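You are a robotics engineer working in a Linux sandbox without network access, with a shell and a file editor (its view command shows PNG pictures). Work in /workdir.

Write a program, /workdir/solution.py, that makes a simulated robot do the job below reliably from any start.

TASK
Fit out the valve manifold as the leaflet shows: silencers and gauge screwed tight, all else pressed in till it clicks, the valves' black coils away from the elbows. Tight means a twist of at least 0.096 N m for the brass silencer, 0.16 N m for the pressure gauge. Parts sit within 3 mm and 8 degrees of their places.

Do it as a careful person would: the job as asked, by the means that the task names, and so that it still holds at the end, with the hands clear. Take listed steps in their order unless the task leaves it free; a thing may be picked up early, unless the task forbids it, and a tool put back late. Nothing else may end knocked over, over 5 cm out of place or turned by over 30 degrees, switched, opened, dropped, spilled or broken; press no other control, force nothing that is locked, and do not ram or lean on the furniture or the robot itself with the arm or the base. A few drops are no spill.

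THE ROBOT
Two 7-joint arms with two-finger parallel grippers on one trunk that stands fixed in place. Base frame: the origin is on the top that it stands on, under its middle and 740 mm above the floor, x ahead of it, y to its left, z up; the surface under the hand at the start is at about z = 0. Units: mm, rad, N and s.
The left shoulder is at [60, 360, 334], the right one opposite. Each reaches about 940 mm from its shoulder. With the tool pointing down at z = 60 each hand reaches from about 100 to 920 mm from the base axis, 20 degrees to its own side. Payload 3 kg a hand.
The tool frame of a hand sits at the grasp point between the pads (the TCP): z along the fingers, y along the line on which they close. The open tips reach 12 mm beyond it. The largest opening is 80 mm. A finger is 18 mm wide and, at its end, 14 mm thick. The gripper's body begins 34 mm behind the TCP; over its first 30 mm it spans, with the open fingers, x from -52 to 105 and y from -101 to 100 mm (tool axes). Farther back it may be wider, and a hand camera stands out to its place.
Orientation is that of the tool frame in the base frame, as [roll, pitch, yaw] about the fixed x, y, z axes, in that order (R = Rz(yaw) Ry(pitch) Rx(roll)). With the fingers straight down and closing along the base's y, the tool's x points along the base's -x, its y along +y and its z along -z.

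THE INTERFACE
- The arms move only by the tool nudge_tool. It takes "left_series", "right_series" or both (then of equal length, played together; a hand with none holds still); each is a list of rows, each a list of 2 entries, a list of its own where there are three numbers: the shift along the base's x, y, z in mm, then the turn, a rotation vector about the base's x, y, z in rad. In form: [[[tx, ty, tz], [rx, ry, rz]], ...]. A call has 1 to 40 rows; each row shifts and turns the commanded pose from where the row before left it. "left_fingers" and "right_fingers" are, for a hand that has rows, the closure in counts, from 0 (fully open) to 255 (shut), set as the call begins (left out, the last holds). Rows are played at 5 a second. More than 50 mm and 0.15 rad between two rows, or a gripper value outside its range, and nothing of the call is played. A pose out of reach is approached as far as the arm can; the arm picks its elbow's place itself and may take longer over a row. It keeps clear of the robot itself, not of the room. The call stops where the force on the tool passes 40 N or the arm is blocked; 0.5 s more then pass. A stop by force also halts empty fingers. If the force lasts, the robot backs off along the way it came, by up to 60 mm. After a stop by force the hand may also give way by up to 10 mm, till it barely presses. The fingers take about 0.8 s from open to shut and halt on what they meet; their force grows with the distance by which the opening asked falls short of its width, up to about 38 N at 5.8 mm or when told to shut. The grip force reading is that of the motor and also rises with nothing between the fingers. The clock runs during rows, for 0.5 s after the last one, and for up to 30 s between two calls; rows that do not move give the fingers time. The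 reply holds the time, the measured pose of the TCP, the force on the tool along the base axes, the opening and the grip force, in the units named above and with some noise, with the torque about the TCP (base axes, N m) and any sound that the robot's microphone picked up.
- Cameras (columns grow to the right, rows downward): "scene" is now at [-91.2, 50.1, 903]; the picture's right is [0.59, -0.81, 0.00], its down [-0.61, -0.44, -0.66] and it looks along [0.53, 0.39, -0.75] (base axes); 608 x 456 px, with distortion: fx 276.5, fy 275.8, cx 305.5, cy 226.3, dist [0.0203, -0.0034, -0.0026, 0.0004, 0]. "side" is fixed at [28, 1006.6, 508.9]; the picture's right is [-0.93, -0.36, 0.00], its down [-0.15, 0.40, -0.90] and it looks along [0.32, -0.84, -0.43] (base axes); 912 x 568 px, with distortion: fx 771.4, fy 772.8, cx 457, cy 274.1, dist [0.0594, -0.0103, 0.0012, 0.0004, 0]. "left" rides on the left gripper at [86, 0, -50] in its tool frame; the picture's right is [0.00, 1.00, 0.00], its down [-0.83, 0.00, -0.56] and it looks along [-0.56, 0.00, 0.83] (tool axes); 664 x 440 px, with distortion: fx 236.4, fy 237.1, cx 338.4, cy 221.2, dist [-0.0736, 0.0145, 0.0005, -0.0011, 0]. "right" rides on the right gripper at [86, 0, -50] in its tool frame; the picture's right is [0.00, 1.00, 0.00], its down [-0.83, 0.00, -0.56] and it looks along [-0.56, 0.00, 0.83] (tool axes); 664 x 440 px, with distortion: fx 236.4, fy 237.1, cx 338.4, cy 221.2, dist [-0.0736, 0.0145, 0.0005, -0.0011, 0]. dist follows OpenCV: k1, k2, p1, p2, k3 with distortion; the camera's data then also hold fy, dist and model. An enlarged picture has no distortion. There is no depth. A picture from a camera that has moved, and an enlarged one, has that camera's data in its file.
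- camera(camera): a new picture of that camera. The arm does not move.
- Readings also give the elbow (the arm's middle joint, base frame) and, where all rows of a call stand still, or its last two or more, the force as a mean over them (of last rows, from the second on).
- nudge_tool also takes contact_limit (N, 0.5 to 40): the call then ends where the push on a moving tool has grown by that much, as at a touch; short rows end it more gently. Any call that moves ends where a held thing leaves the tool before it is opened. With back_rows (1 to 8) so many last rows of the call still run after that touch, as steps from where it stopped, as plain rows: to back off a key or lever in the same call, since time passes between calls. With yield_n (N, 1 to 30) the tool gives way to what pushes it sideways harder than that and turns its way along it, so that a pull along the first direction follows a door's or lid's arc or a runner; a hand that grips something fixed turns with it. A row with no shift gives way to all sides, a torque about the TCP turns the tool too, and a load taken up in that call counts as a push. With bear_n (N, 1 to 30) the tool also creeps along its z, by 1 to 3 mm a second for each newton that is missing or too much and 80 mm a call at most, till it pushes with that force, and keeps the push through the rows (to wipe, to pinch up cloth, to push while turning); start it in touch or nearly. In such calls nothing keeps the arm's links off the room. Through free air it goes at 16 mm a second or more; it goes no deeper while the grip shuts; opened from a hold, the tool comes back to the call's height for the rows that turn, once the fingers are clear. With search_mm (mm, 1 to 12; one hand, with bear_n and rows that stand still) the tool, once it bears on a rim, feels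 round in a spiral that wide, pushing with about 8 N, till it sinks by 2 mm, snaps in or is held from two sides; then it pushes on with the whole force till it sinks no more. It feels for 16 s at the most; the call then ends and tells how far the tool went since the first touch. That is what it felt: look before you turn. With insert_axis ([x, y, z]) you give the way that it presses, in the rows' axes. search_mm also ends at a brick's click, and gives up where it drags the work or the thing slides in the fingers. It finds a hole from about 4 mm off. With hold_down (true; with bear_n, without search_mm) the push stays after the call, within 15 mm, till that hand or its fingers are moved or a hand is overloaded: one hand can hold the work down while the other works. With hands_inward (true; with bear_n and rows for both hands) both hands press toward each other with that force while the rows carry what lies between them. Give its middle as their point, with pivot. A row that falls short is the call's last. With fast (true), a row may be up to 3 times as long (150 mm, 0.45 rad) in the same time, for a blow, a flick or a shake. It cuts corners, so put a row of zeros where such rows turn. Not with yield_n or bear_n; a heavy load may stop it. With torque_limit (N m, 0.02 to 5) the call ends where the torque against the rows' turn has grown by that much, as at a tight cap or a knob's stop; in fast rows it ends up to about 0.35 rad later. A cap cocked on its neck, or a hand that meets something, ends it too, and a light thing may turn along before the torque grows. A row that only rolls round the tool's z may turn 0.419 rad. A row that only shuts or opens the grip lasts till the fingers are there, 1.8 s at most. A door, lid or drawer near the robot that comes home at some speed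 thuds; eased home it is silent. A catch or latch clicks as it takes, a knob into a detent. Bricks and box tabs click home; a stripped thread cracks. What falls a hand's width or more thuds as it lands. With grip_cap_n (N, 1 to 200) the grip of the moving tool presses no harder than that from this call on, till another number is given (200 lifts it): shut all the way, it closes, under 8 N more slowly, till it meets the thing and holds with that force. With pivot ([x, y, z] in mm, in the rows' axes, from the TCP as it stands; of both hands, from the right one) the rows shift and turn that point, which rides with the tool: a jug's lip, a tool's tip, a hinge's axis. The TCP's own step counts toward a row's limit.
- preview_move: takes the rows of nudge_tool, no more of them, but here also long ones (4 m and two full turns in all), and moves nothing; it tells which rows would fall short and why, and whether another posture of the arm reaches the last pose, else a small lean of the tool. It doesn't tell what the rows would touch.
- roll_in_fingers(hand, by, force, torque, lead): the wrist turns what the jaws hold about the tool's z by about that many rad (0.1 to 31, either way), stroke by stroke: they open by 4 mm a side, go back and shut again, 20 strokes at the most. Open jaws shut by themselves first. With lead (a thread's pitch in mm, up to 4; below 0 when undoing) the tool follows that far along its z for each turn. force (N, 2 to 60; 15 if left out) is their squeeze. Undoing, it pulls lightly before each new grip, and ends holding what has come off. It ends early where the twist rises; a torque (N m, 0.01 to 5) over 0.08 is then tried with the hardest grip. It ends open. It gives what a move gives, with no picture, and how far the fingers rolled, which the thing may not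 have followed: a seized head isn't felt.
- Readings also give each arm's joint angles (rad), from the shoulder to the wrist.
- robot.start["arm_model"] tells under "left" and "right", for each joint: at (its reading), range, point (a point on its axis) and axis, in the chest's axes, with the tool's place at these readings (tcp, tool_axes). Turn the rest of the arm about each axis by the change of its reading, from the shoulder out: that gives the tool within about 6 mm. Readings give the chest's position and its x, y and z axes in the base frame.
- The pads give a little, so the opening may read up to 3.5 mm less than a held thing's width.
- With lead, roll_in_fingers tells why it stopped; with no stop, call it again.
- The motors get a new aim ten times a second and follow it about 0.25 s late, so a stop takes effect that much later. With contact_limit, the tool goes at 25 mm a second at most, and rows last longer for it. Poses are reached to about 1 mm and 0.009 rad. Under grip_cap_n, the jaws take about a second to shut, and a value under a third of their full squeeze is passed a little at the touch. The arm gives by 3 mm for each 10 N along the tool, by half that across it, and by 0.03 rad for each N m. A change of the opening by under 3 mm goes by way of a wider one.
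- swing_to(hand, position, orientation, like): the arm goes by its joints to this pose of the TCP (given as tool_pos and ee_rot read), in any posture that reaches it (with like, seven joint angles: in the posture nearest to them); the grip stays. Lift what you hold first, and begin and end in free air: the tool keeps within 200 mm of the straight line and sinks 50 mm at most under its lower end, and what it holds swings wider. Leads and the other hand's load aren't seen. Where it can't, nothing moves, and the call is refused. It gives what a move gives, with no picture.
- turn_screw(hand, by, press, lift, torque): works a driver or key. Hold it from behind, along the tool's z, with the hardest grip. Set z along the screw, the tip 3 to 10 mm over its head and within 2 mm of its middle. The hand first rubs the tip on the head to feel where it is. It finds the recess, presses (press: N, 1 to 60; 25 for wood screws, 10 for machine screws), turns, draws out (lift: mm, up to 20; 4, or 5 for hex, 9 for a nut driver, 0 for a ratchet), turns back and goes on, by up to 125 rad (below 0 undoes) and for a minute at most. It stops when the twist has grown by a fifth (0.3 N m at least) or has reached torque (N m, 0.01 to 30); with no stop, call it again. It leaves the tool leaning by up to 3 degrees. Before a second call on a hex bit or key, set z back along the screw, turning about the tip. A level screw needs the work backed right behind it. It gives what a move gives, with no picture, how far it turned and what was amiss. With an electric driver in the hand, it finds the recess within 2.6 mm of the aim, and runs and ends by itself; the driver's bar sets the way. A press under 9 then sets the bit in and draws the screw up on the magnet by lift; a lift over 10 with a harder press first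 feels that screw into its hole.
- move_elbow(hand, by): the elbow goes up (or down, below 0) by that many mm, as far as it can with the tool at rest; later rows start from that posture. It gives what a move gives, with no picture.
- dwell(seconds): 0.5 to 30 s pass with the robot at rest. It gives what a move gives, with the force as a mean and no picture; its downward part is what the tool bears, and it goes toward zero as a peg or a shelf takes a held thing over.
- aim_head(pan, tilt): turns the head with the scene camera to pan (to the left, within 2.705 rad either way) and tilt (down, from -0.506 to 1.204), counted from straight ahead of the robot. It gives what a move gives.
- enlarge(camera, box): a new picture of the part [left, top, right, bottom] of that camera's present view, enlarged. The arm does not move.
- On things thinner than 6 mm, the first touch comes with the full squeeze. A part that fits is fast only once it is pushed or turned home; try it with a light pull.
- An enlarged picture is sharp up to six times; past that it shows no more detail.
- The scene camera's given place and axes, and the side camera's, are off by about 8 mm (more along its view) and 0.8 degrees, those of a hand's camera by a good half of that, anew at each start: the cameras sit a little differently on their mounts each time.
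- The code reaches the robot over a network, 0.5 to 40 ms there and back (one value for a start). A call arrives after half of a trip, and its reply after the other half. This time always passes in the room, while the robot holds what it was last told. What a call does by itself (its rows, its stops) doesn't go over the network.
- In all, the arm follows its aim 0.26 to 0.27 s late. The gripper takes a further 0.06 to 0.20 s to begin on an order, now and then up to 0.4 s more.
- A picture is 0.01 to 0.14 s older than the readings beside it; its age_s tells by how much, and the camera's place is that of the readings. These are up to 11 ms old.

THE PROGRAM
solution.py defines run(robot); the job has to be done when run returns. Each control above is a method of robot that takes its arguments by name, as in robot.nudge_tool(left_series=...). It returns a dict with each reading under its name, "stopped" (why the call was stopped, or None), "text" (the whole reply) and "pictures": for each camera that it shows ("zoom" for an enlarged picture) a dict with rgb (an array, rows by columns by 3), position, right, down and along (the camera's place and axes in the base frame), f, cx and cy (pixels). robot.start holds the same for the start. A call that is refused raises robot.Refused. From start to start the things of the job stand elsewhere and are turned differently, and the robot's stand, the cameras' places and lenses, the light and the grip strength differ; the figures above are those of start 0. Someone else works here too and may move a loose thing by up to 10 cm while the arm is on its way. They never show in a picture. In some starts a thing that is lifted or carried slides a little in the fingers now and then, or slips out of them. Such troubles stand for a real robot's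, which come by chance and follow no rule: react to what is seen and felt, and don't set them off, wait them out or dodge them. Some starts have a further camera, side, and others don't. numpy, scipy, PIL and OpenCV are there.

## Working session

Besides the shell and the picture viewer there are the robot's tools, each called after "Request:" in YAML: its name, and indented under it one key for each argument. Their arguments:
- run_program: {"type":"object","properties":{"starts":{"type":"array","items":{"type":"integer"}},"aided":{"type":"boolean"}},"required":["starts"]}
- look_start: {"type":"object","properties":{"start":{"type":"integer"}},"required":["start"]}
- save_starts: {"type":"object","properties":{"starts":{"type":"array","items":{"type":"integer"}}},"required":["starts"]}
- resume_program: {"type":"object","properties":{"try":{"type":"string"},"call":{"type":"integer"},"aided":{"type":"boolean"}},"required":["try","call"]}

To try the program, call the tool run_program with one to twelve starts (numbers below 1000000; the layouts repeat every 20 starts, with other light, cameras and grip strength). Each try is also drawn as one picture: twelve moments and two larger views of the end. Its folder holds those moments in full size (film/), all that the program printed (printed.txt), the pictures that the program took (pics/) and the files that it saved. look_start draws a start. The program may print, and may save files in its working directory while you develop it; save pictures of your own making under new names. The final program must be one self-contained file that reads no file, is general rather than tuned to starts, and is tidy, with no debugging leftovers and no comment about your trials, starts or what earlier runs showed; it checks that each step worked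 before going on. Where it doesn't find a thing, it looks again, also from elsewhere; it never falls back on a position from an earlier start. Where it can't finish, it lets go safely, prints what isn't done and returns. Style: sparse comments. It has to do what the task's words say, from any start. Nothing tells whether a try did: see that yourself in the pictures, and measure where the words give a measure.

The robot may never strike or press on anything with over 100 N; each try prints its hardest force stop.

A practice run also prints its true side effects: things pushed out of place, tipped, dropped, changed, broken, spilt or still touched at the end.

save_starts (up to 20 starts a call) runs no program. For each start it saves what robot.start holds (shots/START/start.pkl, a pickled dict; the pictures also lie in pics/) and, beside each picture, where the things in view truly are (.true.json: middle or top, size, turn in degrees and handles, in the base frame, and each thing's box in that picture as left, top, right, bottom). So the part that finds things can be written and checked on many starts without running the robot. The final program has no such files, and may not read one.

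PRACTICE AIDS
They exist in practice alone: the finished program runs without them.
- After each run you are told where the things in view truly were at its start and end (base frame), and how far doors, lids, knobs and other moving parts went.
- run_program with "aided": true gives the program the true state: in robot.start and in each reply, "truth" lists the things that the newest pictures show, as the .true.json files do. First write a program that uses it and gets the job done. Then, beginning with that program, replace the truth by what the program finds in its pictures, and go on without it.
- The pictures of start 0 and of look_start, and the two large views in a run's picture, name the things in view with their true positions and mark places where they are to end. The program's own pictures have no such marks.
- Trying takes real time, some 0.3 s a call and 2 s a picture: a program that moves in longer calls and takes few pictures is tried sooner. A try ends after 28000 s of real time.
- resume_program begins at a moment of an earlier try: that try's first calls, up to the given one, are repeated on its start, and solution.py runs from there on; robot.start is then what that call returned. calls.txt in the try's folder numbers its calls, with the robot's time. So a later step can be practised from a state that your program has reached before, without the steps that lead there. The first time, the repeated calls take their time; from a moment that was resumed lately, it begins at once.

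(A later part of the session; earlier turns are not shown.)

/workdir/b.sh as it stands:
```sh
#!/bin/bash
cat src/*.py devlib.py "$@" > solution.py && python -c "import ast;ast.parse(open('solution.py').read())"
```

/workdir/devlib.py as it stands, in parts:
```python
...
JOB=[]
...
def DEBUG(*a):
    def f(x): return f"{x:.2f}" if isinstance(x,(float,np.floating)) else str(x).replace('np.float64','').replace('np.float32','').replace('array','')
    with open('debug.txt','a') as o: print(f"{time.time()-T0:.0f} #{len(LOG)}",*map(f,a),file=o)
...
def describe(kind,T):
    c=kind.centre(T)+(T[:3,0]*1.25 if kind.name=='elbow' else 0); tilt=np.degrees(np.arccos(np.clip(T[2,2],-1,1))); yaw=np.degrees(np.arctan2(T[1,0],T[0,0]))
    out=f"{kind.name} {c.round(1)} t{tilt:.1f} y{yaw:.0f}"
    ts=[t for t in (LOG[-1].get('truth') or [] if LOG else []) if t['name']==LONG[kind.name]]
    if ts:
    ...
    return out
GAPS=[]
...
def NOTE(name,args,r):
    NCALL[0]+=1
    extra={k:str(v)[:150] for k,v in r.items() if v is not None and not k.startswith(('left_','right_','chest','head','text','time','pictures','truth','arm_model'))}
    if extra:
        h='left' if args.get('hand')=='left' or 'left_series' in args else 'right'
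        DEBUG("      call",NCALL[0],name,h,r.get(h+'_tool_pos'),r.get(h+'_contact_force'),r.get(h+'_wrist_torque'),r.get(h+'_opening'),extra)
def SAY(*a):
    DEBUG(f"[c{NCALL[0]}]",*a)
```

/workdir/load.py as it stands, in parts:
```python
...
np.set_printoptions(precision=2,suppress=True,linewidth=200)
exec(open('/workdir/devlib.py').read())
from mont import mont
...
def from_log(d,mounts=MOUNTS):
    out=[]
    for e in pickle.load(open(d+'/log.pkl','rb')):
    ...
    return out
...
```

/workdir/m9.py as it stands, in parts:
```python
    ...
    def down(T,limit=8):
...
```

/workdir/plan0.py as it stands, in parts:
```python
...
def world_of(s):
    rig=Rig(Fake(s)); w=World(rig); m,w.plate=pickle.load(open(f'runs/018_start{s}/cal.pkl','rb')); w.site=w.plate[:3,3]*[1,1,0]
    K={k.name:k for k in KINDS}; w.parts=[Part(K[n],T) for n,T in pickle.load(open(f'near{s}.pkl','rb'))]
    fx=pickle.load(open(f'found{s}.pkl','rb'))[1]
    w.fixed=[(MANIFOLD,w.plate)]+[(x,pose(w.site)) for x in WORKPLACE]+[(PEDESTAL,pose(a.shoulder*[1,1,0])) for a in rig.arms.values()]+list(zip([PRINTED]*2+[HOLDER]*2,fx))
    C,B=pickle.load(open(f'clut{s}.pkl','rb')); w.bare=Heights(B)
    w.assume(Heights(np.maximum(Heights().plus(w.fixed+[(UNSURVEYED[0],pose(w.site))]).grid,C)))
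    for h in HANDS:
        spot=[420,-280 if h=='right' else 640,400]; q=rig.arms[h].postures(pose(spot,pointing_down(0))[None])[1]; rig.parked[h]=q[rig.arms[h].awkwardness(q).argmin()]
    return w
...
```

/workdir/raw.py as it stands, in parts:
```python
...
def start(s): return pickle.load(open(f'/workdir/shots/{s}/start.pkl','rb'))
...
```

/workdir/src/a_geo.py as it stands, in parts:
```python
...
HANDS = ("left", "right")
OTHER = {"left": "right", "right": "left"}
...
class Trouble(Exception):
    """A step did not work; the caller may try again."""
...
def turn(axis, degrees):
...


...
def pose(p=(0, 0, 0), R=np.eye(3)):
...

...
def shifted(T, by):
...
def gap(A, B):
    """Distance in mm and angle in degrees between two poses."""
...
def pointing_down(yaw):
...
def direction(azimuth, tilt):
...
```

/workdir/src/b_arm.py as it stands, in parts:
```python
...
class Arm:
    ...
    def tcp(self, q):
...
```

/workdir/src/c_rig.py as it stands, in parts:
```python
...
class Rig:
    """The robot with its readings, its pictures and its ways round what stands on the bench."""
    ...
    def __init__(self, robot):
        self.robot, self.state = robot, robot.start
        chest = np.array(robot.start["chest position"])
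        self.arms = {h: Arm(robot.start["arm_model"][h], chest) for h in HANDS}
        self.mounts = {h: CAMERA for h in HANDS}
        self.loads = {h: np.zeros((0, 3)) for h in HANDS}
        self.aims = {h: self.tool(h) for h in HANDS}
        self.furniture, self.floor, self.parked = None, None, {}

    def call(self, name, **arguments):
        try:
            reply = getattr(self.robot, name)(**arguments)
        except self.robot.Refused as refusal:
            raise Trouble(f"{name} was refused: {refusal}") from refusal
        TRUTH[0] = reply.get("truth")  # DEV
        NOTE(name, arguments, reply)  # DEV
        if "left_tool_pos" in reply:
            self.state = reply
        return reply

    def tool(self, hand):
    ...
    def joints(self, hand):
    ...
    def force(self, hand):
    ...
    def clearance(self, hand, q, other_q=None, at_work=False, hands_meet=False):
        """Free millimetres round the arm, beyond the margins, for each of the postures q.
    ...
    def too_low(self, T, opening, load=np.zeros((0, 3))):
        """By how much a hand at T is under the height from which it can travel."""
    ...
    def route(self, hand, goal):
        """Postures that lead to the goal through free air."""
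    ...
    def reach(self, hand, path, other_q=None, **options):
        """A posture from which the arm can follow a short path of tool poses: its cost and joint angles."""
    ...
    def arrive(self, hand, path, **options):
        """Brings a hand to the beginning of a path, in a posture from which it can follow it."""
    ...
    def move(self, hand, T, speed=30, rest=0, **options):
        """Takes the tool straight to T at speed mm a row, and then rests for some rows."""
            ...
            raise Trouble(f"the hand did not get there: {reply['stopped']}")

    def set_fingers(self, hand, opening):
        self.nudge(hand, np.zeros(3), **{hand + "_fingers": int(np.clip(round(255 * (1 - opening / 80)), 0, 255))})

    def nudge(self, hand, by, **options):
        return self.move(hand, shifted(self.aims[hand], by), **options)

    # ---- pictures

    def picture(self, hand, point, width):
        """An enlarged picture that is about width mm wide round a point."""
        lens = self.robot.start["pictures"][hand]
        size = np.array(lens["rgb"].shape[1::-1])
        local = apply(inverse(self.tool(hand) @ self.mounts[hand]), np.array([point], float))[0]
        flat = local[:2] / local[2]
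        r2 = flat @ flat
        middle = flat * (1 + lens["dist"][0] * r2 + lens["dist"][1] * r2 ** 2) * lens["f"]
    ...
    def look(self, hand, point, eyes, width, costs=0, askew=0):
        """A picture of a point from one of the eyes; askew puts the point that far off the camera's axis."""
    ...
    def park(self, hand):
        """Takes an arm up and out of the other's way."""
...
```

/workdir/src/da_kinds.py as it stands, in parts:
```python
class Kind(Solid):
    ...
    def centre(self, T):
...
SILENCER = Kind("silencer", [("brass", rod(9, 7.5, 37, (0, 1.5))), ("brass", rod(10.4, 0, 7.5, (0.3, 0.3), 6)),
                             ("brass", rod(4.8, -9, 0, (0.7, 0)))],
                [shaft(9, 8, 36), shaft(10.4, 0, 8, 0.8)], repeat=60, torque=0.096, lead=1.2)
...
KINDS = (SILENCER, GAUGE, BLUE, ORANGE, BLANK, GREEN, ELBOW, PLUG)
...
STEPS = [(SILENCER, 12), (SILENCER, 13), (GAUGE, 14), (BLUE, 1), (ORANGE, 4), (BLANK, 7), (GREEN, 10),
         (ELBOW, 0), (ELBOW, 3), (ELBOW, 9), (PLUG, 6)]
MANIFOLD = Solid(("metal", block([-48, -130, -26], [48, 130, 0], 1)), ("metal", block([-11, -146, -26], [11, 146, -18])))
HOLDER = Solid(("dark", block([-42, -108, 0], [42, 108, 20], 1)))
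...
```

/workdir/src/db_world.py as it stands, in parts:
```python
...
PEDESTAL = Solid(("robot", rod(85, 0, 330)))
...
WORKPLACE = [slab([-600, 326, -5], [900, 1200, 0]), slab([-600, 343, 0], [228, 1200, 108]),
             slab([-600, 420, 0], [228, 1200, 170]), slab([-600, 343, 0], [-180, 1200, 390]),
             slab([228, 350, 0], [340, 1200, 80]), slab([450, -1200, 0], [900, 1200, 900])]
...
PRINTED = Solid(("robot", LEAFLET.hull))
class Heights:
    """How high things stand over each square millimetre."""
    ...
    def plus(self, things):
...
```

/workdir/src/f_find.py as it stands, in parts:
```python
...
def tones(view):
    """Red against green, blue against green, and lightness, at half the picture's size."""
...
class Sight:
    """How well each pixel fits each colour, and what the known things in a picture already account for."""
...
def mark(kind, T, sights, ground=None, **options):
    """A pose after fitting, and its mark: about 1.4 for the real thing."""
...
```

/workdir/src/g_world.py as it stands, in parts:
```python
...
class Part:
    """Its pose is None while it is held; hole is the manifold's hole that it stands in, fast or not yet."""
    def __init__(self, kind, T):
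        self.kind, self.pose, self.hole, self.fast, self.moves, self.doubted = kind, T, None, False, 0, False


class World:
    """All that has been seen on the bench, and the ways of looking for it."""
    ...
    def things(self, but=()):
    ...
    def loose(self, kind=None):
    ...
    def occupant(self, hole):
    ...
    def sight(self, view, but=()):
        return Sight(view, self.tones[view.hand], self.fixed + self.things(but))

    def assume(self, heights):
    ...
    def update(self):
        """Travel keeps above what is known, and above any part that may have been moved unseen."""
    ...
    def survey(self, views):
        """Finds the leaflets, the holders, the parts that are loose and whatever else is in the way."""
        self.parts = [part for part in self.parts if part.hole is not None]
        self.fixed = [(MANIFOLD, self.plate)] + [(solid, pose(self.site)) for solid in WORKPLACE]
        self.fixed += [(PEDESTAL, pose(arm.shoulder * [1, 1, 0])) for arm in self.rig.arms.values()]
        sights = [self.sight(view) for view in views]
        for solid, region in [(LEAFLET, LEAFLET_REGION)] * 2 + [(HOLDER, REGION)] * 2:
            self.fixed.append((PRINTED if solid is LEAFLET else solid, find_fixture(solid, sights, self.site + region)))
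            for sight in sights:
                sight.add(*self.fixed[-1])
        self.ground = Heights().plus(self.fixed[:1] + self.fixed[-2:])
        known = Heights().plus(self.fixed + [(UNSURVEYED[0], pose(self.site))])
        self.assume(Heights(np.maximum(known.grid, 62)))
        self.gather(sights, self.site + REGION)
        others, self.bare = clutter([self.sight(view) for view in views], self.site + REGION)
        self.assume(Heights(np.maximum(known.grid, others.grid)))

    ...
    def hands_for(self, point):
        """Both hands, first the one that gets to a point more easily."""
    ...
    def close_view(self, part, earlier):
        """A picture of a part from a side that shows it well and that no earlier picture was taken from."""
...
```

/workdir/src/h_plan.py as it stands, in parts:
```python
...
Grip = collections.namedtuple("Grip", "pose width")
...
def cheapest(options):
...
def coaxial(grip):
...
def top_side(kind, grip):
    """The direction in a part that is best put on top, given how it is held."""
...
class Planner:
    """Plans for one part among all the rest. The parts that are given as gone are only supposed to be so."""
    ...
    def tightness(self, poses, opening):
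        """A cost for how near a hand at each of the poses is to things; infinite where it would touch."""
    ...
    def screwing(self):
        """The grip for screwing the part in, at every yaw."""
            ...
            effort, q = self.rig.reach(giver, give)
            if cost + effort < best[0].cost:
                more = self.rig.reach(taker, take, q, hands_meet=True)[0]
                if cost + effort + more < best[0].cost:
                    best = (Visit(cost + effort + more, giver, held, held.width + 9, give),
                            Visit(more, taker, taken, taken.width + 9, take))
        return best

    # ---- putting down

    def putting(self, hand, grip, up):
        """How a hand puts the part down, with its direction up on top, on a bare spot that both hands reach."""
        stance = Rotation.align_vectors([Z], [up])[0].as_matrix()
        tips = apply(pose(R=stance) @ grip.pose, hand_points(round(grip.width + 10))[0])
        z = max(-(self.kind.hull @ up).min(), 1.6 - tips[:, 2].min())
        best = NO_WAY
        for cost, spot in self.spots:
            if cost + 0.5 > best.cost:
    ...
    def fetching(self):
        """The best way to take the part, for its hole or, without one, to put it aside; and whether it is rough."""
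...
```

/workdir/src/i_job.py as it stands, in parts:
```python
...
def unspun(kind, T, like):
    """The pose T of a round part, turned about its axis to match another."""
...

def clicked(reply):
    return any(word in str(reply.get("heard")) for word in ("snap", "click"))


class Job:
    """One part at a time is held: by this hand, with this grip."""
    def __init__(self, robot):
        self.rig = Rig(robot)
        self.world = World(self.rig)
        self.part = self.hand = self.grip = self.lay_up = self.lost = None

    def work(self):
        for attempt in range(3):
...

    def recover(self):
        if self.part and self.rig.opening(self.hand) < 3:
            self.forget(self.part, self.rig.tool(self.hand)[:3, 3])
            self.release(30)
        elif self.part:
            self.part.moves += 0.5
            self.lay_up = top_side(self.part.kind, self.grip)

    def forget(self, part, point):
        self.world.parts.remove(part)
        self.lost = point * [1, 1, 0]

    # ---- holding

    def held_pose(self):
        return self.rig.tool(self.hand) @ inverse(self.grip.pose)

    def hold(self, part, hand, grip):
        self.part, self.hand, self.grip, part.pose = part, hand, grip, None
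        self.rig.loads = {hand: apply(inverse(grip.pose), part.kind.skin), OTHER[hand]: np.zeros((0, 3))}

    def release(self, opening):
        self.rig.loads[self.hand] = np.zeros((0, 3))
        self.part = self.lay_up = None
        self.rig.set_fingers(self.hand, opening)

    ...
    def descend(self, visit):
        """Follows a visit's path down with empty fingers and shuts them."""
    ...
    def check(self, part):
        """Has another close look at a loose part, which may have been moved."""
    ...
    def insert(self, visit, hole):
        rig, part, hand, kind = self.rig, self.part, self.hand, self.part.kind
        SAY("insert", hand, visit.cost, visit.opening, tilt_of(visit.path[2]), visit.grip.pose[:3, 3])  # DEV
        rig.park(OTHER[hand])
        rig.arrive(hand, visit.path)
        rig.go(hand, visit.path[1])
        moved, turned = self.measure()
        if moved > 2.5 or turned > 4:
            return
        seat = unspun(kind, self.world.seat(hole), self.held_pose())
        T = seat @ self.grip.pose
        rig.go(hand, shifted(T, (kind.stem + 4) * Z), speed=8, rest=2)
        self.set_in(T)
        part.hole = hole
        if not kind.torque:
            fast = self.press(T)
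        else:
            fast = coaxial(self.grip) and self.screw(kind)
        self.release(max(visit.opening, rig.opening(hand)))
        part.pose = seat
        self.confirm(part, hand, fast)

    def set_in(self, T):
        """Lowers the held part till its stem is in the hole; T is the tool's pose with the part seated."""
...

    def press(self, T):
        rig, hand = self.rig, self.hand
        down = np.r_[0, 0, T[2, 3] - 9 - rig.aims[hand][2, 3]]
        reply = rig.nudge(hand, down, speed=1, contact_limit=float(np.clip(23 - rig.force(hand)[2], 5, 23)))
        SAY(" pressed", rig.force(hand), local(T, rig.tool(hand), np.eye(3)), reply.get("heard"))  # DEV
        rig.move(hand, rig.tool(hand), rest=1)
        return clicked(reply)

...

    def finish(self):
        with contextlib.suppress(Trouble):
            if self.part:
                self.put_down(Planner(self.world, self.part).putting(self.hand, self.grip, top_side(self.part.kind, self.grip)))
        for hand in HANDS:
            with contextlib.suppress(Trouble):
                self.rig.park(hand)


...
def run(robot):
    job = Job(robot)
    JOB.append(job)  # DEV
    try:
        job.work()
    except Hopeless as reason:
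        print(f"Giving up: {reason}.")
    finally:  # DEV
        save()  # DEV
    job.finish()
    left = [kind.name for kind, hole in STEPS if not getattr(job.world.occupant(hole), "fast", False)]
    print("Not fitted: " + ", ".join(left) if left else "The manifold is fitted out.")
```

```bash
cd /workdir; grep -v hints runs/019_start6/debug.txt | cut -c1-230 | head -60; grep -v hints runs/019_start10/debug.txt | cut -c1-200 | sed -n 12,16p
```

```text
4 #0       call 1 nudge_tool left [360.7, 396.7, 371.5] [1.2, 0.4, -1.2] [0.01, 0.0, -0.02] 80.10 {"left joints allow a turn about the tool's z of": '[4.538, -3.142]'}
5 #0       call 2 nudge_tool right [624.0, 14.9, 369.1] [0.5, 0.4, -1.2] [-0.02, 0.0, 0.0] 80.20 {"right joints allow a turn about the tool's z of": '[1.571, -4.363]'}
8 #0       call 4 nudge_tool right [623.3, 12.9, 459.9] [-0.4, 0.9, -0.2] [0.02, 0.0, 0.01] 80.20 {"right joints allow a turn about the tool's z of": '[1.571, -4.363]'}
13 #0       call 7 enlarge right None None None None {'2.40 times; it has an f, cx and cy of its own': ''}
14 #1       call 8 enlarge right None None None None {'2.50 times; it has an f, cx and cy of its own': ''}
15 #2       call 9 enlarge right None None None None {'2.38 times; it has an f, cx and cy of its own': ''}
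16 #3       call 10 enlarge right None None None None {'2.50 times; it has an f, cx and cy of its own': ''}
19 #4       call 12 enlarge right None None None None {'2.40 times; it has an f, cx and cy of its own': ''}
20 #5       call 13 enlarge right None None None None {'2.50 times; it has an f, cx and cy of its own': ''}
21 #6       call 14 enlarge right None None None None {'2.38 times; it has an f, cx and cy of its own': ''}
22 #7       call 15 enlarge right None None None None {'2.50 times; it has an f, cx and cy of its own': ''}
24 #8       call 17 enlarge right None None None None {'2.40 times; it has an f, cx and cy of its own': ''}
25 #9       call 18 enlarge right None None None None {'2.50 times; it has an f, cx and cy of its own': ''}
26 #10       call 19 enlarge right None None None None {'2.38 times; it has an f, cx and cy of its own': ''}
27 #11       call 20 enlarge right None None None None {'2.50 times; it has an f, cx and cy of its own': ''}
30 #12       call 22 enlarge right None None None None {'2.40 times; it has an f, cx and cy of its own': ''}
31 #13       call 23 enlarge right None None None None {'2.38 times; it has an f, cx and cy of its own': ''}
31 #14       call 24 enlarge right None None None None {'2.50 times; it has an f, cx and cy of its own': ''}
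34 #15       call 26 enlarge right None None None None {'2.50 times; it has an f, cx and cy of its own': ''}
35 #16       call 27 enlarge right None None None None {'2.38 times; it has an f, cx and cy of its own': ''}
36 #17       call 28 enlarge right None None None None {'2.50 times; it has an f, cx and cy of its own': ''}
39 #18       call 30 enlarge right None None None None {'2.74 times; it has an f, cx and cy of its own': ''}
41 #19       call 32 enlarge right None None None None {'2.46 times; it has an f, cx and cy of its own': ''}
44 #20       call 34 enlarge right None None None None {'2.60 times; it has an f, cx and cy of its own': ''}
46 #21       call 36 enlarge right None None None None {'2.55 times; it has an f, cx and cy of its own': ''}
49 #22       call 38 enlarge right None None None None {'2.84 times; it has an f, cx and cy of its own': ''}
53 #23       call 40 enlarge right None None None None {'2.71 times; it has an f, cx and cy of its own': ''}
58 #24       call 43 enlarge right None None None None {'2.40 times; it has an f, cx and cy of its own': ''}
59 #25       call 44 enlarge right None None None None {'2.50 times; it has an f, cx and cy of its own': ''}
60 #26       call 45 enlarge right None None None None {'2.38 times; it has an f, cx and cy of its own': ''}
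61 #27       call 46 enlarge right None None None None {'2.50 times; it has an f, cx and cy of its own': ''}
63 #28       call 48 enlarge right None None None None {'2.40 times; it has an f, cx and cy of its own': ''}
64 #29       call 49 enlarge right None None None None {'2.50 times; it has an f, cx and cy of its own': ''}
66 #30       call 51 enlarge right None None None None {'2.40 times; it has an f, cx and cy of its own': ''}
67 #31       call 52 enlarge right None None None None {'2.50 times; it has an f, cx and cy of its own': ''}
70 #32       call 54 enlarge right None None None None {'2.63 times; it has an f, cx and cy of its own': ''}
73 #33       call 56 enlarge right None None None None {'2.71 times; it has an f, cx and cy of its own': ''}
76 #34       call 58 enlarge right None None None None {'2.66 times; it has an f, cx and cy of its own': ''}
78 #35       call 60 enlarge right None None None None {'2.87 times; it has an f, cx and cy of its own': ''}
81 #36       call 62 enlarge right None None None None {'2.78 times; it has an f, cx and cy of its own': ''}
84 #37       call 64 enlarge right None None None None {'2.47 times; it has an f, cx and cy of its own': ''}
88 #38 plate [299.65 200.05  26.  ] 0.12
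223 #38       call 66 enlarge right None None None None {'3.30 times; it has an f, cx and cy of its own': ''}
227 #39       call 68 enlarge right None None None None {'2.83 times; it has an f, cx and cy of its own': ''}
230 #40  seen blue valve [303.9 467.3  26.3] t0.8 y65 ERR[-0.1 -0.7 -0.7] t0 y65 1.58 2
234 #40       call 70 enlarge right None None None None {'3.27 times; it has an f, cx and cy of its own': ''}
237 #41       call 72 enlarge right None None None None {'3.08 times; it has an f, cx and cy of its own': ''}
240 #42  seen orange valve [366.3 412.2  26.6] t0.4 y121 ERR[-0.7  0.2 -0.4] t0 y121 1.54 2
244 #42       call 74 enlarge right None None None None {'3.28 times; it has an f, cx and cy of its own': ''}
247 #43       call 76 enlarge right None None None None {'3.32 times; it has an f, cx and cy of its own': ''}
250 #44  seen green valve [464.  337.7  34.2] t0.7 y-3 ERR[ 0.  -0.3 -0.8] t0 y-4 1.51 2
253 #44       call 78 enlarge right None None None None {'3.27 times; it has an f, cx and cy of its own': ''}
257 #45       call 80 enlarge right None None None None {'3.08 times; it has an f, cx and cy of its own': ''}
261 #46  seen blanking module [361.9 335.   14.7] t0.5 y158 ERR[-0.1  0.  -0.3] t0 y158 1.56 2
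265 #46       call 82 enlarge right None None None None {'3.28 times; it has an f, cx and cy of its own': ''}
268 #47       call 84 enlarge right None None None None {'3.08 times; it has an f, cx and cy of its own': ''}
270 #48  seen elbow [363.7 213.4  19.3] t0.3 y-119 ERR[-0.3 -0.6  0.3] t0 y-120 1.42 2
274 #48       call 86 enlarge right None None None None {'3.28 times; it has an f, cx and cy of its own': ''}
277 #49       call 88 enlarge right None None None None {'3.29 times; it has an f, cx and cy of its own': ''}
279 #50  seen silencer [357.7 162.2  21.1] t0.4 y26 ERR[-0.3  0.2 -1.9] t0 y58 1.68 2
24 #9       call 17 enlarge right None None None None {'2.50 times; it has an f, cx and cy of its own': ''}
25 #10       call 18 enlarge right None None None None {'2.38 times; it has an f, cx and cy of its own': ''}
26 #11       call 19 enlarge right None None None None {'2.50 times; it has an f, cx and cy of its own': ''}
29 #12       call 21 enlarge right None None None None {'2.40 times; it has an f, cx and cy of its own': ''}
30 #13       call 22 enlarge right None None None None {'2.38 times; it has an f, cx and cy of its own': ''}
```

```bash
cd /workdir && python - <<'E'
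s=open('devlib.py').read()
s=s.replace("if v is not None and not k.startswith(","if v is not None and ' times; ' not in k and 'allow a turn' not in k and not k.startswith(")
s+='''import builtins
def print(*a,**k):
    if '__file__' in globals() and 'load' in __file__ or not JOB or str(a[0]).startswith(('Not fitted','The manifold','Giving')): builtins.print(*a,**k)
    if JOB: DEBUG(*a)
'''
open('devlib.py','w').write(s)
E
cat > dg <<'E'
#!/bin/bash
# dg run [from] [count]
grep -v "hints\| times; \|allow a turn.*}$\|swing dev" runs/$1/debug.txt | sed 's/; the commanded pose [^'"'"']*//; s/the force on the tool changed by as much as was asked/LIMIT/' | cut -c1-${W:-200} | tail -n +${2:-1} | head -${3:-60}
E
chmod +x dg; ./dg 019_start6 8 45;  ./dg 019_start10 12 4
```

```text
288 #52  seen elbow [477.1 104.6  24.5] t0.6 y-0 ERR[ 0.1 -0.4 -0.5] t0 y0 1.77 2
298 #54  seen elbow [361.3 101.6  18.3] t0.9 y43 ERR[-0.7 -0.4 -0.7] t0 y44 1.30 2
306 #56  seen plug [269.4  43.7  16.4] t0.9 y-24 ERR[-0.6 -0.3 -0.6] t0 y-159 1.54 2
316 #58  seen gauge [364.    3.   20.7] t1.4 y21 ERR[-0.  -0.  -1.3] t0 y58 1.84 2
324 #60  seen silencer [416.2 -93.2  21.6] t0.7 y-25 ERR[ 0.2 -0.2 -1.4] t0 y60 1.63 2
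373 #60 [c108] pick silencer [416.2 -93.2  21.6] t0.7 y-25 ERR[ 0.2 -0.2 -1.4] t0 y60 left 2.51 18 31.00 0.67 False False
389 #61 [c112]  hover 1.49 [-0.5  0.6 -0.  -0.1 -0.  -0.2]
399 #62    held 1.54 1.52 [-0.6  0.5 -0.5  0.4 -0.1  0.1] [-0.8  0.5 -0.5  0.4 -0.3  0.4]
399 #62 [c118] held silencer [413.6 -91.9  90.2] t0.9 y-25 ERR[-0.4  0.1 -0.8] t1 y60 1.54 17.30
399 #62 [c118] onward 2.29 inf
399 #62 [c118] insert left 2.29 27.00 0.51 [-0.08 -1.05 23.2 ]
401 #62 [c118] TROUBLE no free way for the arm
401 #62 [c118] put 0.00 [250.37 -40.98  32.2 ]
427 #64  seen silencer [250.1 -40.   22.3] t0.2 y24 ERR[ 0.1 -0.  -0.7] t0 y-6 1.61 2
470 #64 [c130] pick silencer [250.1 -40.   22.3] t0.2 y24 ERR[ 0.1 -0.  -0.7] t0 y-6 left 2.38 18 31.00 0.18 False False
487 #65 [c134]  hover 1.58 [-0.6 -0.  -0.2  0.  -0.1  0. ]
495 #66    held 1.59 1.59 [ 0.2 -0.3 -0.  -0.4 -0.1  0. ] [ 0.3 -0.3 -0.1 -0.5 -1.1  0.1]
495 #66 [c140] held silencer [250.5 -39.6  89.7] t0.4 y24 ERR[-0.5  0.4 -1.3] t0 y-6 1.59 17.20
497 #66 [c140] onward 2.37 inf
497 #66 [c140] insert left 2.37 27.00 0.16 [ 0.21  0.4  24.1 ]
499 #66 [c140] TROUBLE no free way for the arm
501 #66 [c140] put 0.00 [250.41 -39.82  33.1 ]
529 #68  seen silencer [250.1 -40.2  22.1] t0.6 y1 ERR[ 0.1 -0.2 -0.9] t0 y-149 1.63 2
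574 #68 [c153] pick silencer [250.1 -40.2  22.1] t0.6 y1 ERR[ 0.1 -0.2 -0.9] t0 y-149 left 2.41 18 31.00 0.60 False False
594 #69 [c157]  hover 1.51 [-0.2  0.2 -0.1  0.   0.   0.1]
604 #70    held 1.53 1.53 [-0.3  0.3 -0.2  0.5 -0.1 -0. ] [-0.3  0.3 -0.2  0.7 -0.3 -0. ]
604 #70 [c163] held silencer [251.6 -38.8  89.1] t0.7 y1 ERR[-0.4  0.2 -0.9] t1 y-149 1.53 17.20
605 #70 [c163] onward 2.33 inf
605 #70 [c163] insert left 2.33 27.00 0.30 [-0.16 -0.3  23.37]
608 #70 [c163] TROUBLE no free way for the arm
609 #70 [c163] put 0.00 [249.67 -39.92  32.37]
646 #72  seen silencer [249.9 -39.3  21.5] t1.0 y-149 ERR[-0.1 -0.3 -1.5] t0 y60 1.64 2
705 #72 [c177] pick silencer [249.9 -39.3  21.5] t1.0 y-149 ERR[-0.1 -0.3 -1.5] t0 y60 left 2.43 18 31.00 1.03 False False
733 #73 [c181]  hover 1.61 [ 0.1 -0.1  0.1  0.1  0.  -0.1]
744 #74    held 1.48 1.48 [ 0.4  0.2 -0.9  0.   0.1  0.1] [ 0.7  0.2 -1.  -0.   0.2  0.2]
744 #74 [c187] held silencer [249.4 -39.9  91.7] t0.9 y-149 ERR[-0.6  0.1 -0.3] t0 y60 1.48 17.40
745 #74 [c187] onward 2.30 inf
745 #74 [c187] insert left 2.30 27.00 0.23 [-0.   -0.26 22.22]
747 #74 [c187] TROUBLE no free way for the arm
748 #74 [c187] put 0.00 [250.22 -40.13  31.22]
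780 #76  seen silencer [250.2 -40.3  21.7] t0.4 y30 ERR[ 0.2 -0.3 -1.3] t0 y-120 1.64 2
821 #76 [c200] pick silencer [250.2 -40.3  21.7] t0.4 y30 ERR[ 0.2 -0.3 -1.3] t0 y-120 left 2.40 18 31.00 0.45 False False
840 #77 [c204]  hover 1.58 [ 0.1 -0.   0.1  0.1  0.  -0. ]
850 #78    held 1.62 1.61 [ 0.2  0.7 -0.8  0.7  0.   0.1] [ 0.3  0.7 -0.9  0.8 -0.1  0.4]
850 #78 [c210] held silencer [250.9 -40.   92.1] t0.9 y30 ERR[-0.1 -0.  -0.9] t1 y-121 1.62 17.10
381 #61  seen plug [ 482.9 -149.3   16.5] t0.4 y-7 ERR[-0.1 -0.3 -0.5] t0 y-152 1.65 2
405 #61 [c116] pick silencer [346.1  25.2  22.3] t0.3 y-7 ERR[ 0.1  0.2 -0.7] t0 y-96 right 0.76 18 31.00 0.35 False False
406 #61 [c116] TROUBLE no free way for the arm
424 #61 [c116] pick silencer [346.1  25.2  22.3] t0.3 y-7 ERR[ 0.1  0.2 -0.7] t0 y-96 right 0.76 18 31.00 0.35 False False
```

```bash
cd /workdir && cat > off.py <<'E'
from tru import *
K={k.name:k for k in KINDS}
class Fake:
    Refused=Exception
    def __init__(s,n): s.start=pickle.load(open(f'shots/{n%20}/start.pkl','rb'))
def world_from(run,pic=-1):
    d='runs/'+run; s=int(run.split('start')[1]); W=pickle.load(open(d+'/world.pkl','rb'))
    rig=Rig(Fake(s)); w=World(rig); rig.mounts.update(W['mounts']); rig.parked=W['parked']; w.plate=W['plate']; w.site=w.plate[:3,3]*[1,1,0]; w.tones=W['tones']
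    w.fixed=list(zip([MANIFOLD]+WORKPLACE+[PEDESTAL]*2+[PRINTED]*2+[HOLDER]*2,W['fixed']))
    w.ground=Heights().plus(w.fixed[:1]+w.fixed[-2:]); w.bare=Heights(W['bare'].astype(np.float32))
    for n,T,h,f in W['parts']:
        p=Part(K[n],T); p.hole=h; p.fast=f; w.parts.append(p)
    w.assume(Heights(W['base'].astype(np.float32)))
    V=from_log(d,rig.mounts); at(rig,V[pic]); return w,V
def at(rig,v):
    rig.state=dict(rig.state)
    for h,q,(o,T) in zip(HANDS,v.q,v.hands):
        rig.state.update({h+'_joint angles':q,h+'_opening':o,h+'_tool_pos':T[:3,3],h+'_ee_rot':Rotation.from_matrix(T[:3,:3]).as_euler('xyz')})
E
cat > dbg1.py <<'E'
from off import *
w,V=world_from('019_start10'); rig=w.rig
print(V[-1].q,[T[:3,3] for _,T in V[-1].hands],rig.parked)
p=min(w.loose(SILENCER),key=lambda p:-p.pose[0,3]); P=Planner(w,p,12); v,_=P.fetching()
rig.state[v.hand+'_opening']=v.opening
q=rig.reach(v.hand,v.path,rig.joints(OTHER[v.hand]))[1]; print(q,[T[:3,3] for T in v.path])
qs=np.linspace(rig.joints(v.hand),q,12); rig.clearance(v.hand,qs); print(np.array(GAPS).round()); print(rig.arms[v.hand].tcp(qs)[:,:3,3].T)
E
python dbg1.py
```

```text
[array([ 1.02,  0.35, -0.04,  2.18, -0.81,  0.5 , -3.03]), array([ 0.14, -0.6 ,  0.07,  2.47,  0.04,  1.27,  0.97])] [array([ 400.2, -123.8,  142.5]), array([ 420.2, -280. ,  399.5])] {'left': array([-0.48, -0.32, -0.16,  2.24, -0.05,  1.23,  0.17]), 'right': array([ 0.15, -0.6 ,  0.06,  2.47,  0.03,  1.27,  0.97])}
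None [array([346.14,  25.46,  85.85]), array([346.14,  25.46,  73.85]), array([346.1 ,  25.31,  38.85])]Traceback (most recent call last):
  File "/workdir/dbg1.py", line 7, in <module>
    qs=np.linspace(rig.joints(v.hand),q,12); rig.clearance(v.hand,qs); print(np.array(GAPS).round()); print(rig.arms[v.hand].tcp(qs)[:,:3,3].T)
    delta = np.subtract(stop, start, dtype=type(dt))
TypeError: unsupported operand type(s) for -: 'NoneType' and 'float'
```

```bash
cd /workdir && cat > dbg1.py <<'E'
from off import *
w,V=world_from('019_start10'); rig=w.rig
h='left'; q=rig.parked[h]; print(rig.too_low(rig.tool(h),80))
qs=np.linspace(rig.joints(h),q,16); rig.clearance(h,qs); print(np.array(GAPS).round()); print(rig.arms[h].tcp(qs)[:,:3,3].T.round())
try: print(rig.route(h,q))
except Trouble as e: print(e)
E
python dbg1.py; tail -3 runs/019_start10/calls.txt | cut -c1-300
```

```text
-41.438302820519255
[[ 158.  158.  158.  158.  158.  158.  159.  159.  159.  159.  160.  160.  160.  161.  161.  161.]
 [ 174.  194.  214.  235.  255.  276.  289.  289.  289.  289.  288.  288.  287.  286.  285.  284.]
 [ 333.  362.  397.  440.  488.  542.  599.  652.  696.  741.  760.  765.  768.  768.  766.  761.]
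 [  13.   14.   15.   17.   17.   18.   19.   19.   19.   19.   18.   18.   17.   16.   15.   14.]
 [  93.  114.  133.  151.  166.  180.  192.  200.  206.  210.  209.  206.  203.  198.  188.  176.]
 [ 177.  226.  237.  257.  292.  327.  381.  434.  471.  502.  531.  556.  576.  588.  576.  572.]
 [  36.   30.   65.  106.  153.  210.  270.  315.  357.  401.  443.  478.  507.  512.  515.  516.]
 [  44.   65.   71.   43.   24. -587. -566. -604. -579. -557.  158.  220.  227.  184.  191.  208.]
 [  65.   90.  102.  139.  181.  227.  296.  370.  438.  482.  515.  555.  603.  644.  683.  716.]]
[[ 401.  456.  503.  541.  571.  593.  605.  609.  604.  593.  575.  551.  523.  491.  457.  420.]
 [-124.  -79.  -27.   30.   90.  152.  215.  277.  338.  395.  449.  498.  541.  580.  613.  640.]
 [ 143.  164.  185.  205.  225.  243.  262.  279.  296.  312.  328.  343.  358.  372.  386.  400.]]
no free way for the arm
114 207.5 s enlarge
115 210.0 s swing_to
116 210.0 s enlarge
```

```bash
cd /workdir && python - <<'E'
p='src/g_world.py'; s=open(p).read()
s=s.replace('''        self.fixed += [(PEDESTAL, pose(arm.shoulder * [1, 1, 0])) for arm in self.rig.arms.values()]
''','')
s=s.replace('''        return Sight(view, self.tones[view.hand], self.fixed + self.things(but))''','''        pedestals = [(PEDESTAL, pose(arm.shoulder * [1, 1, 0])) for arm in self.rig.arms.values()]
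        return Sight(view, self.tones[view.hand], pedestals + self.fixed + self.things(but))''')
open(p,'w').write(s)
s=open('plan0.py').read()
s=s.replace("+[(PEDESTAL,pose(a.shoulder*[1,1,0])) for a in rig.arms.values()]","")
open('plan0.py','w').write(s)
s=open('off.py').read()
s=s.replace("+[PEDESTAL]*2","")
open('off.py','w').write(s)
E
cat > prof.py <<'E'
from plan0 import *
import cProfile,pstats
w=world_of(29)
p=w.loose(SILENCER)[0]; SILENCER.surface
def f():
    P=Planner(w,p,12); print(P.fetching()[0].cost,len(P.efforts))
cProfile.run('f()','/tmp/prof'); pstats.Stats('/tmp/prof').sort_stats('cumtime').print_stats(24)
E
python prof.py 2>&1 | cut -c1-130 | grep -v nix | tail -28
```

```text
   List reduced from 237 to 24 due to restriction <24>

   ncalls  tottime  percall  cumtime  percall filename:lineno(function)
        1    0.000    0.000   15.940   15.940 {built-in method builtins.exec}
        1    0.000    0.000   15.939   15.939 <string>:1(<module>)
        1    0.000    0.000   15.939   15.939 /workdir/prof.py:5(f)
        1    0.000    0.000   15.739   15.739 /workdir/src/h_plan.py:351(fetching)
        1    0.008    0.008   14.247   14.247 /workdir/src/h_plan.py:190(plan)
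      160    0.035    0.000    7.091    0.044 /workdir/src/h_plan.py:151(openings)
      324    0.097    0.000    7.045    0.022 /workdir/src/h_plan.py:139(tightness)
      768    0.049    0.000    6.886    0.009 /workdir/src/h_plan.py:159(visit)
        1    0.033    0.033    6.827    6.827 /workdir/src/h_plan.py:171(picks)
       96    0.028    0.000    6.468    0.067 /workdir/src/c_rig.py:187(reach)
     2713    0.352    0.000    5.150    0.002 /workdir/src/db_world.py:54(headroom)
       59    0.001    0.000    4.717    0.080 /workdir/src/h_plan.py:344(onward)
       59    0.010    0.000    4.717    0.080 /workdir/src/h_plan.py:232(seating)
     2714    1.585    0.001    4.702    0.002 /workdir/src/db_world.py:51(under)
      118    0.645    0.005    4.101    0.035 /workdir/src/c_rig.py:83(clearance)
     2724    0.022    0.000    3.118    0.001 /workdir/src/db_world.py:31(cells)
     8172    1.212    0.000    3.096    0.000 /workdir/src/db_world.py:32(<genexpr>)
      288    0.298    0.001    2.224    0.008 /workdir/src/b_arm.py:87(solve)
     4102    2.139    0.001    2.168    0.001 /workdir/src/a_geo.py:62(apply)
      236    1.323    0.006    1.771    0.008 /workdir/src/a_geo.py:113(box_distance)
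      192    0.028    0.000    1.709    0.009 /workdir/src/b_arm.py:117(follow)
        1    0.018    0.018    1.471    1.471 /workdir/src/h_plan.py:241(takings)
        2    0.434    0.217    1.374    0.687 /workdir/src/h_plan.py:38(grips)
```

```bash
cd /workdir && ./dg 019_start6 53 60 | grep -v "no free way\|onward\|  held 1" | cut -c1-220
```

```text
851 #78 [c210] insert left 2.27 27.00 0.66 [ 0.09  0.38 23.31]
853 #78 [c210] put 0.02 [250.2  -40.34  32.31]
859 #78       call 211 swing_to left [250.3, -40.4, 139.4] [1.0, -0.6, 0.1] [0.0, 0.02, -0.01] 16.40 {'heard': 'thud'}
860 #78       call 212 swing_to left [248.8, -42.2, 120.6] [-0.1, -0.3, -0.6] [-0.02, 0.0, 0.0] 0.10 {'stopped': 'stopped (left hand): the held thing left the tool', 'stopped (left hand)': 'the held t
860 #78 [c212] TROUBLE stopped (left hand): the held thing left the tool
896 #87  seen silencer [261.3   2.3   8.9] t91.0 y-21 ERR[-0.7 -0.7 -0.1] t90 y-110 1.65 2
925 #87 [c227] pick silencer [357.7 162.2  21.1] t0.4 y26 ERR[-0.3  0.2 -1.9] t0 y58 left 3.44 18 31.00 0.36 False False
938 #88 [c230]  hover 1.61 [ 0.3 -0.4  0.1  0.1 -0.   0. ]
943 #88 [c234] TROUBLE the hand did not get there: stopped in row 5 (left hand): the held thing left the tool
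977 #97  seen silencer [358.8 162.8  21.7] t1.0 y25 ERR[-0.2  0.8 -1.3] t0 y53 1.71 2
1027 #97 [c250] pick silencer [358.8 162.8  21.7] t1.0 y25 ERR[-0.2  0.8 -1.3] t0 y53 left 3.47 18 31.00 0.99 False False
1047 #98 [c254]  hover 1.57 [ 0.3 -0.3  0.  -0.   0.   0. ]
1057 #99 [c260] held silencer [358.3 162.6  90.2] t1.0 y25 ERR[ 0.3  0.6 -0.8] t1 y53 1.63 16.70
1058 #99 [c260] insert left 2.64 27.00 0.38 [-0.31 -0.56 32.53]
1060 #99 [c260] put 1.33 [540.26 -69.41  41.53]
1063 #99 [c260] put 1.33 [540.26 -69.41  41.53]
1067 #99 [c260] put 1.33 [540.26 -69.41  41.53]
1070 #99 [c260] put 1.33 [540.26 -69.41  41.53]
1073 #99 [c260] put 1.33 [540.26 -69.41  41.53]
1076 #99 [c260] put 1.33 [540.26 -69.41  41.53]
1078 #99 [c260] put 1.33 [540.26 -69.41  41.53]
1080 #99 [c260] put 1.33 [540.26 -69.41  41.53]
1081 #99 [c260] put 1.33 [540.26 -69.41  41.53]
1083 #99 [c260] put 1.33 [540.26 -69.41  41.53]
1085 #99 [c260] put 1.33 [540.26 -69.41  41.53]
```

```bash
cd /workdir && python - <<'E'
p='src/i_job.py'; s=open(p).read()
s=s.replace('''def clicked(reply):
    return any(word in str(reply.get("heard")) for word in ("snap", "click"))


''','')
a=s.index("    def recover(self):"); b=s.index("    # ---- holding")
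s=s[:a]+'''    def recover(self):
        """A part that is gone will be looked for; one that gives trouble twice will be put down."""
        if not self.part:
            return
        self.rig.set_fingers(self.hand, 0)
        self.setbacks += 1
        if self.rig.opening(self.hand) < 3:
            self.lost = self.rig.tool(self.hand)[:3, 3] * [1, 1, 0]
            self.world.parts.remove(self.part)
            self.release(30)
        elif self.setbacks > 1 and self.lay_up is None:
            self.lay_up = top_side(self.part.kind, self.grip)

'''+s[b:]
s=s.replace("self.lay_up = self.lost = None\n","self.lay_up = self.lost = None\n        self.setbacks = 0\n")
s=s.replace('''        self.part = self.lay_up = None
''','''        self.part, self.lay_up, self.setbacks = None, None, 0
''')
s=s.replace('''        self.set_in(T)
        part.hole = hole
        if not kind.torque:
            fast = self.press(T)
        else:
            fast = coaxial(self.grip) and self.screw(kind)
        self.release(max(visit.opening, rig.opening(hand)))
        part.pose = seat
        self.confirm(part, hand, fast)
''','''        rig.clicked = False
        self.set_in(T)
        if not kind.torque:
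            self.press(hand, T[2, 3], 23)
        fast = coaxial(self.grip) and self.screw(hand, kind) if kind.torque else rig.clicked
        part.pose, part.hole = seat, hole
        self.release(max(visit.opening, rig.opening(hand)))
        self.confirm(part, hand, fast)
''')
a=s.index("    def press(self"); b=s.index("    def finish(")
s=s[:a]+'''    def press(self, hand, height, force):
        """Presses down towards the tool's height with the part seated, and eases off again."""
        rig = self.rig
        if not rig.clicked:
            rig.nudge(hand, (height - 0.4 * force - rig.aims[hand][2, 3]) * Z, speed=1,
                      contact_limit=float(np.clip(force - rig.force(hand)[2], 5, force)))
        SAY(" pressed", rig.force(hand), rig.tool(hand)[2, 3] - height, rig.clicked)  # DEV
        rig.move(hand, rig.tool(hand), rest=1)

    def screw(self, hand, kind):
        """Rolls a part home; whether it came up tight."""
        for _ in range(3):
            stopped = self.rig.roll(hand, by=31, force=15, torque=1.3 * kind.torque, lead=kind.lead)
            if stopped:
                return "rose to the torque" in stopped
        return False

    # ---- in the hole

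    def confirm(self, part, hand, fast):
        """Lifts the hand and looks how the part stands in its hole."""
        self.rig.nudge(hand, 45 * Z, speed=8)
        TAG[0] = "judge"  # DEV
        self.judge(part, fast, [self.rig.picture(hand, part.kind.centre(part.pose), 130)])

    def judge(self, part, fast, views):
        """A part counts as fast only if it is also seen to sit right; if it isn't seen, it counts as loose."""
        world, kind, seat = self.world, part.kind, self.world.seat(part.hole)
        starts = [seat @ pose(up * Z, turn(Z, yaw)) for up in (0, 3, 6) for yaw in (0, 20, -20)]
        for close in (False, True):
            if close:
                views = [world.close_view(part, [])]
                views.append(world.close_view(part, views))
            sights = [world.sight(view, [part]) for view in views]
            T, merit = max((mark(kind, T, sights, stiffness=(20, 20, 0.3, 10, 10, 0.3)) for T in starts),
                           key=lambda fitted: fitted[1])
            high, turned = T[2, 3] - seat[2, 3], gap(seat, unspun(kind, T, seat))[1]
            SAY(" judged", describe(kind, T), merit, high, turned, fast)  # DEV
            right = merit > 0.9 and high < 1.6 and turned < 5
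            if right:
                break
        part.pose, part.fast = T, fast and right
        if not right and not kind.torque and turned > 5 or merit < 0.9:
            part.hole = None
            self.check(part)
        world.update()

    def fasten(self, part):
        """Screws tight, or presses in with the fingertips, a part that stands in its hole."""
        rig, kind = self.rig, part.kind
        visit = Planner(self.world, part, part.hole).fastening()
        if not visit.hand:
            raise Trouble("there is no room to fasten it")
        hand = visit.hand
        SAY("fasten", describe(kind, part.pose), hand, visit.cost)  # DEV
        part.tries[hand] += 1
        rig.park(OTHER[hand])
        rig.set_fingers(hand, visit.opening)
        rig.arrive(hand, visit.path)
        if kind.torque:
            self.descend(visit)
            fast = self.screw(hand, kind)
            rig.set_fingers(hand, visit.opening)
        else:
            rig.clicked = False
            rig.move(hand, shifted(visit.path[2], 2 * Z), speed=8, contact_limit=4)
            self.press(hand, (self.world.seat(part.hole) @ visit.grip.pose)[2, 3], 32)
            fast = rig.clicked or part.tries.total() > 1
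        self.confirm(part, hand, fast)

    def review(self):
        """Looks the whole manifold over once more; whether all is in place."""
        rig, world, views = self.rig, self.world, []
        hand = world.hands_for(world.site)[0]
        rig.park(OTHER[hand])
        TAG[0] = "review"  # DEV
        for y, azimuth in itertools.product((60, -40), (150, 300)):
            point = world.plate[:3, 3] + [0, y, 15]
            eyes = np.array([point + direction(azimuth + off, 30) * 230 for off in (0, 30, -30, 60, -60)])
            with contextlib.suppress(Trouble):
                views.append(rig.look(hand, point, eyes, 230, np.arange(5) / 2))
        for part in [part for part in world.parts if part.fast]:
            with contextlib.suppress(Trouble):
                self.judge(part, True, views)
        return not self.undone()

    def undone(self):
        return [kind.name for kind, hole in STEPS if not getattr(self.world.occupant(hole), "fast", False)]

'''+s[b:]
s=s.replace('''    left = [kind.name for kind, hole in STEPS if not getattr(job.world.occupant(hole), "fast", False)]
    print("Not fitted: " + ", ".join(left) if left else''','''    print("Not fitted: " + ", ".join(job.undone()) if job.undone() else''')
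open(p,'w').write(s)

p='src/c_rig.py'; s=open(p).read()
s=s.replace("self.furniture, self.floor, self.parked = None, None, {}","self.furniture, self.floor, self.parked, self.clicked = None, None, {}, False")
s=s.replace('''            self.state = reply
        return reply''','''            self.state = reply
        self.clicked |= any(word in str(reply.get("heard")) for word in ("snap", "click"))
        return reply''')
s=s.replace('''    # ---- pictures
''','''    def roll(self, hand, **options):
        reply = self.call("roll_in_fingers", hand=hand, **options)
        self.aims[hand] = self.tool(hand)
        return reply["stopped"]

    # ---- pictures
''')
open(p,'w').write(s)
p='src/g_world.py'; s=open(p).read()
s=s.replace("self.kind, self.pose, self.hole, self.fast, self.moves, self.doubted = kind, T, None, False, 0, False","self.kind, self.pose, self.hole, self.fast = kind, T, None, False\n        self.moves, self.tries, self.doubted = 0, collections.Counter(), False")
open(p,'w').write(s)
p='src/h_plan.py'; s=open(p).read()
s=s.replace('''    # ---- putting down
''','''    def fastening(self):
        """How a hand gets at the part in its hole: round it to screw it in, or shut on its top to press it."""
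        if self.kind.torque:
            options = [(grip, grip.width + 10) for grip in self.screwing()]
        else:
            body = self.kind.corners[0]
            top = np.r_[body.mean(0)[:2], body[:, 2].max() + 12]
            options = [(Grip(pose(top, pointing_down(yaw)), 0), 0) for yaw in (0, 180)]
        upright = pose(self.part.pose[:3, 3], self.world.plate[:3, :3])
        return cheapest([self.visit(self.tightness(upright @ grip.pose[None], opening)[0] + 2 * self.part.tries[hand],
                                    hand, grip, opening, upright @ grip.pose, False)
                         for grip, opening in options for hand in HANDS])

    # ---- putting down
''')
open(p,'w').write(s)
E
./b.sh
```

```text
(no output)
```

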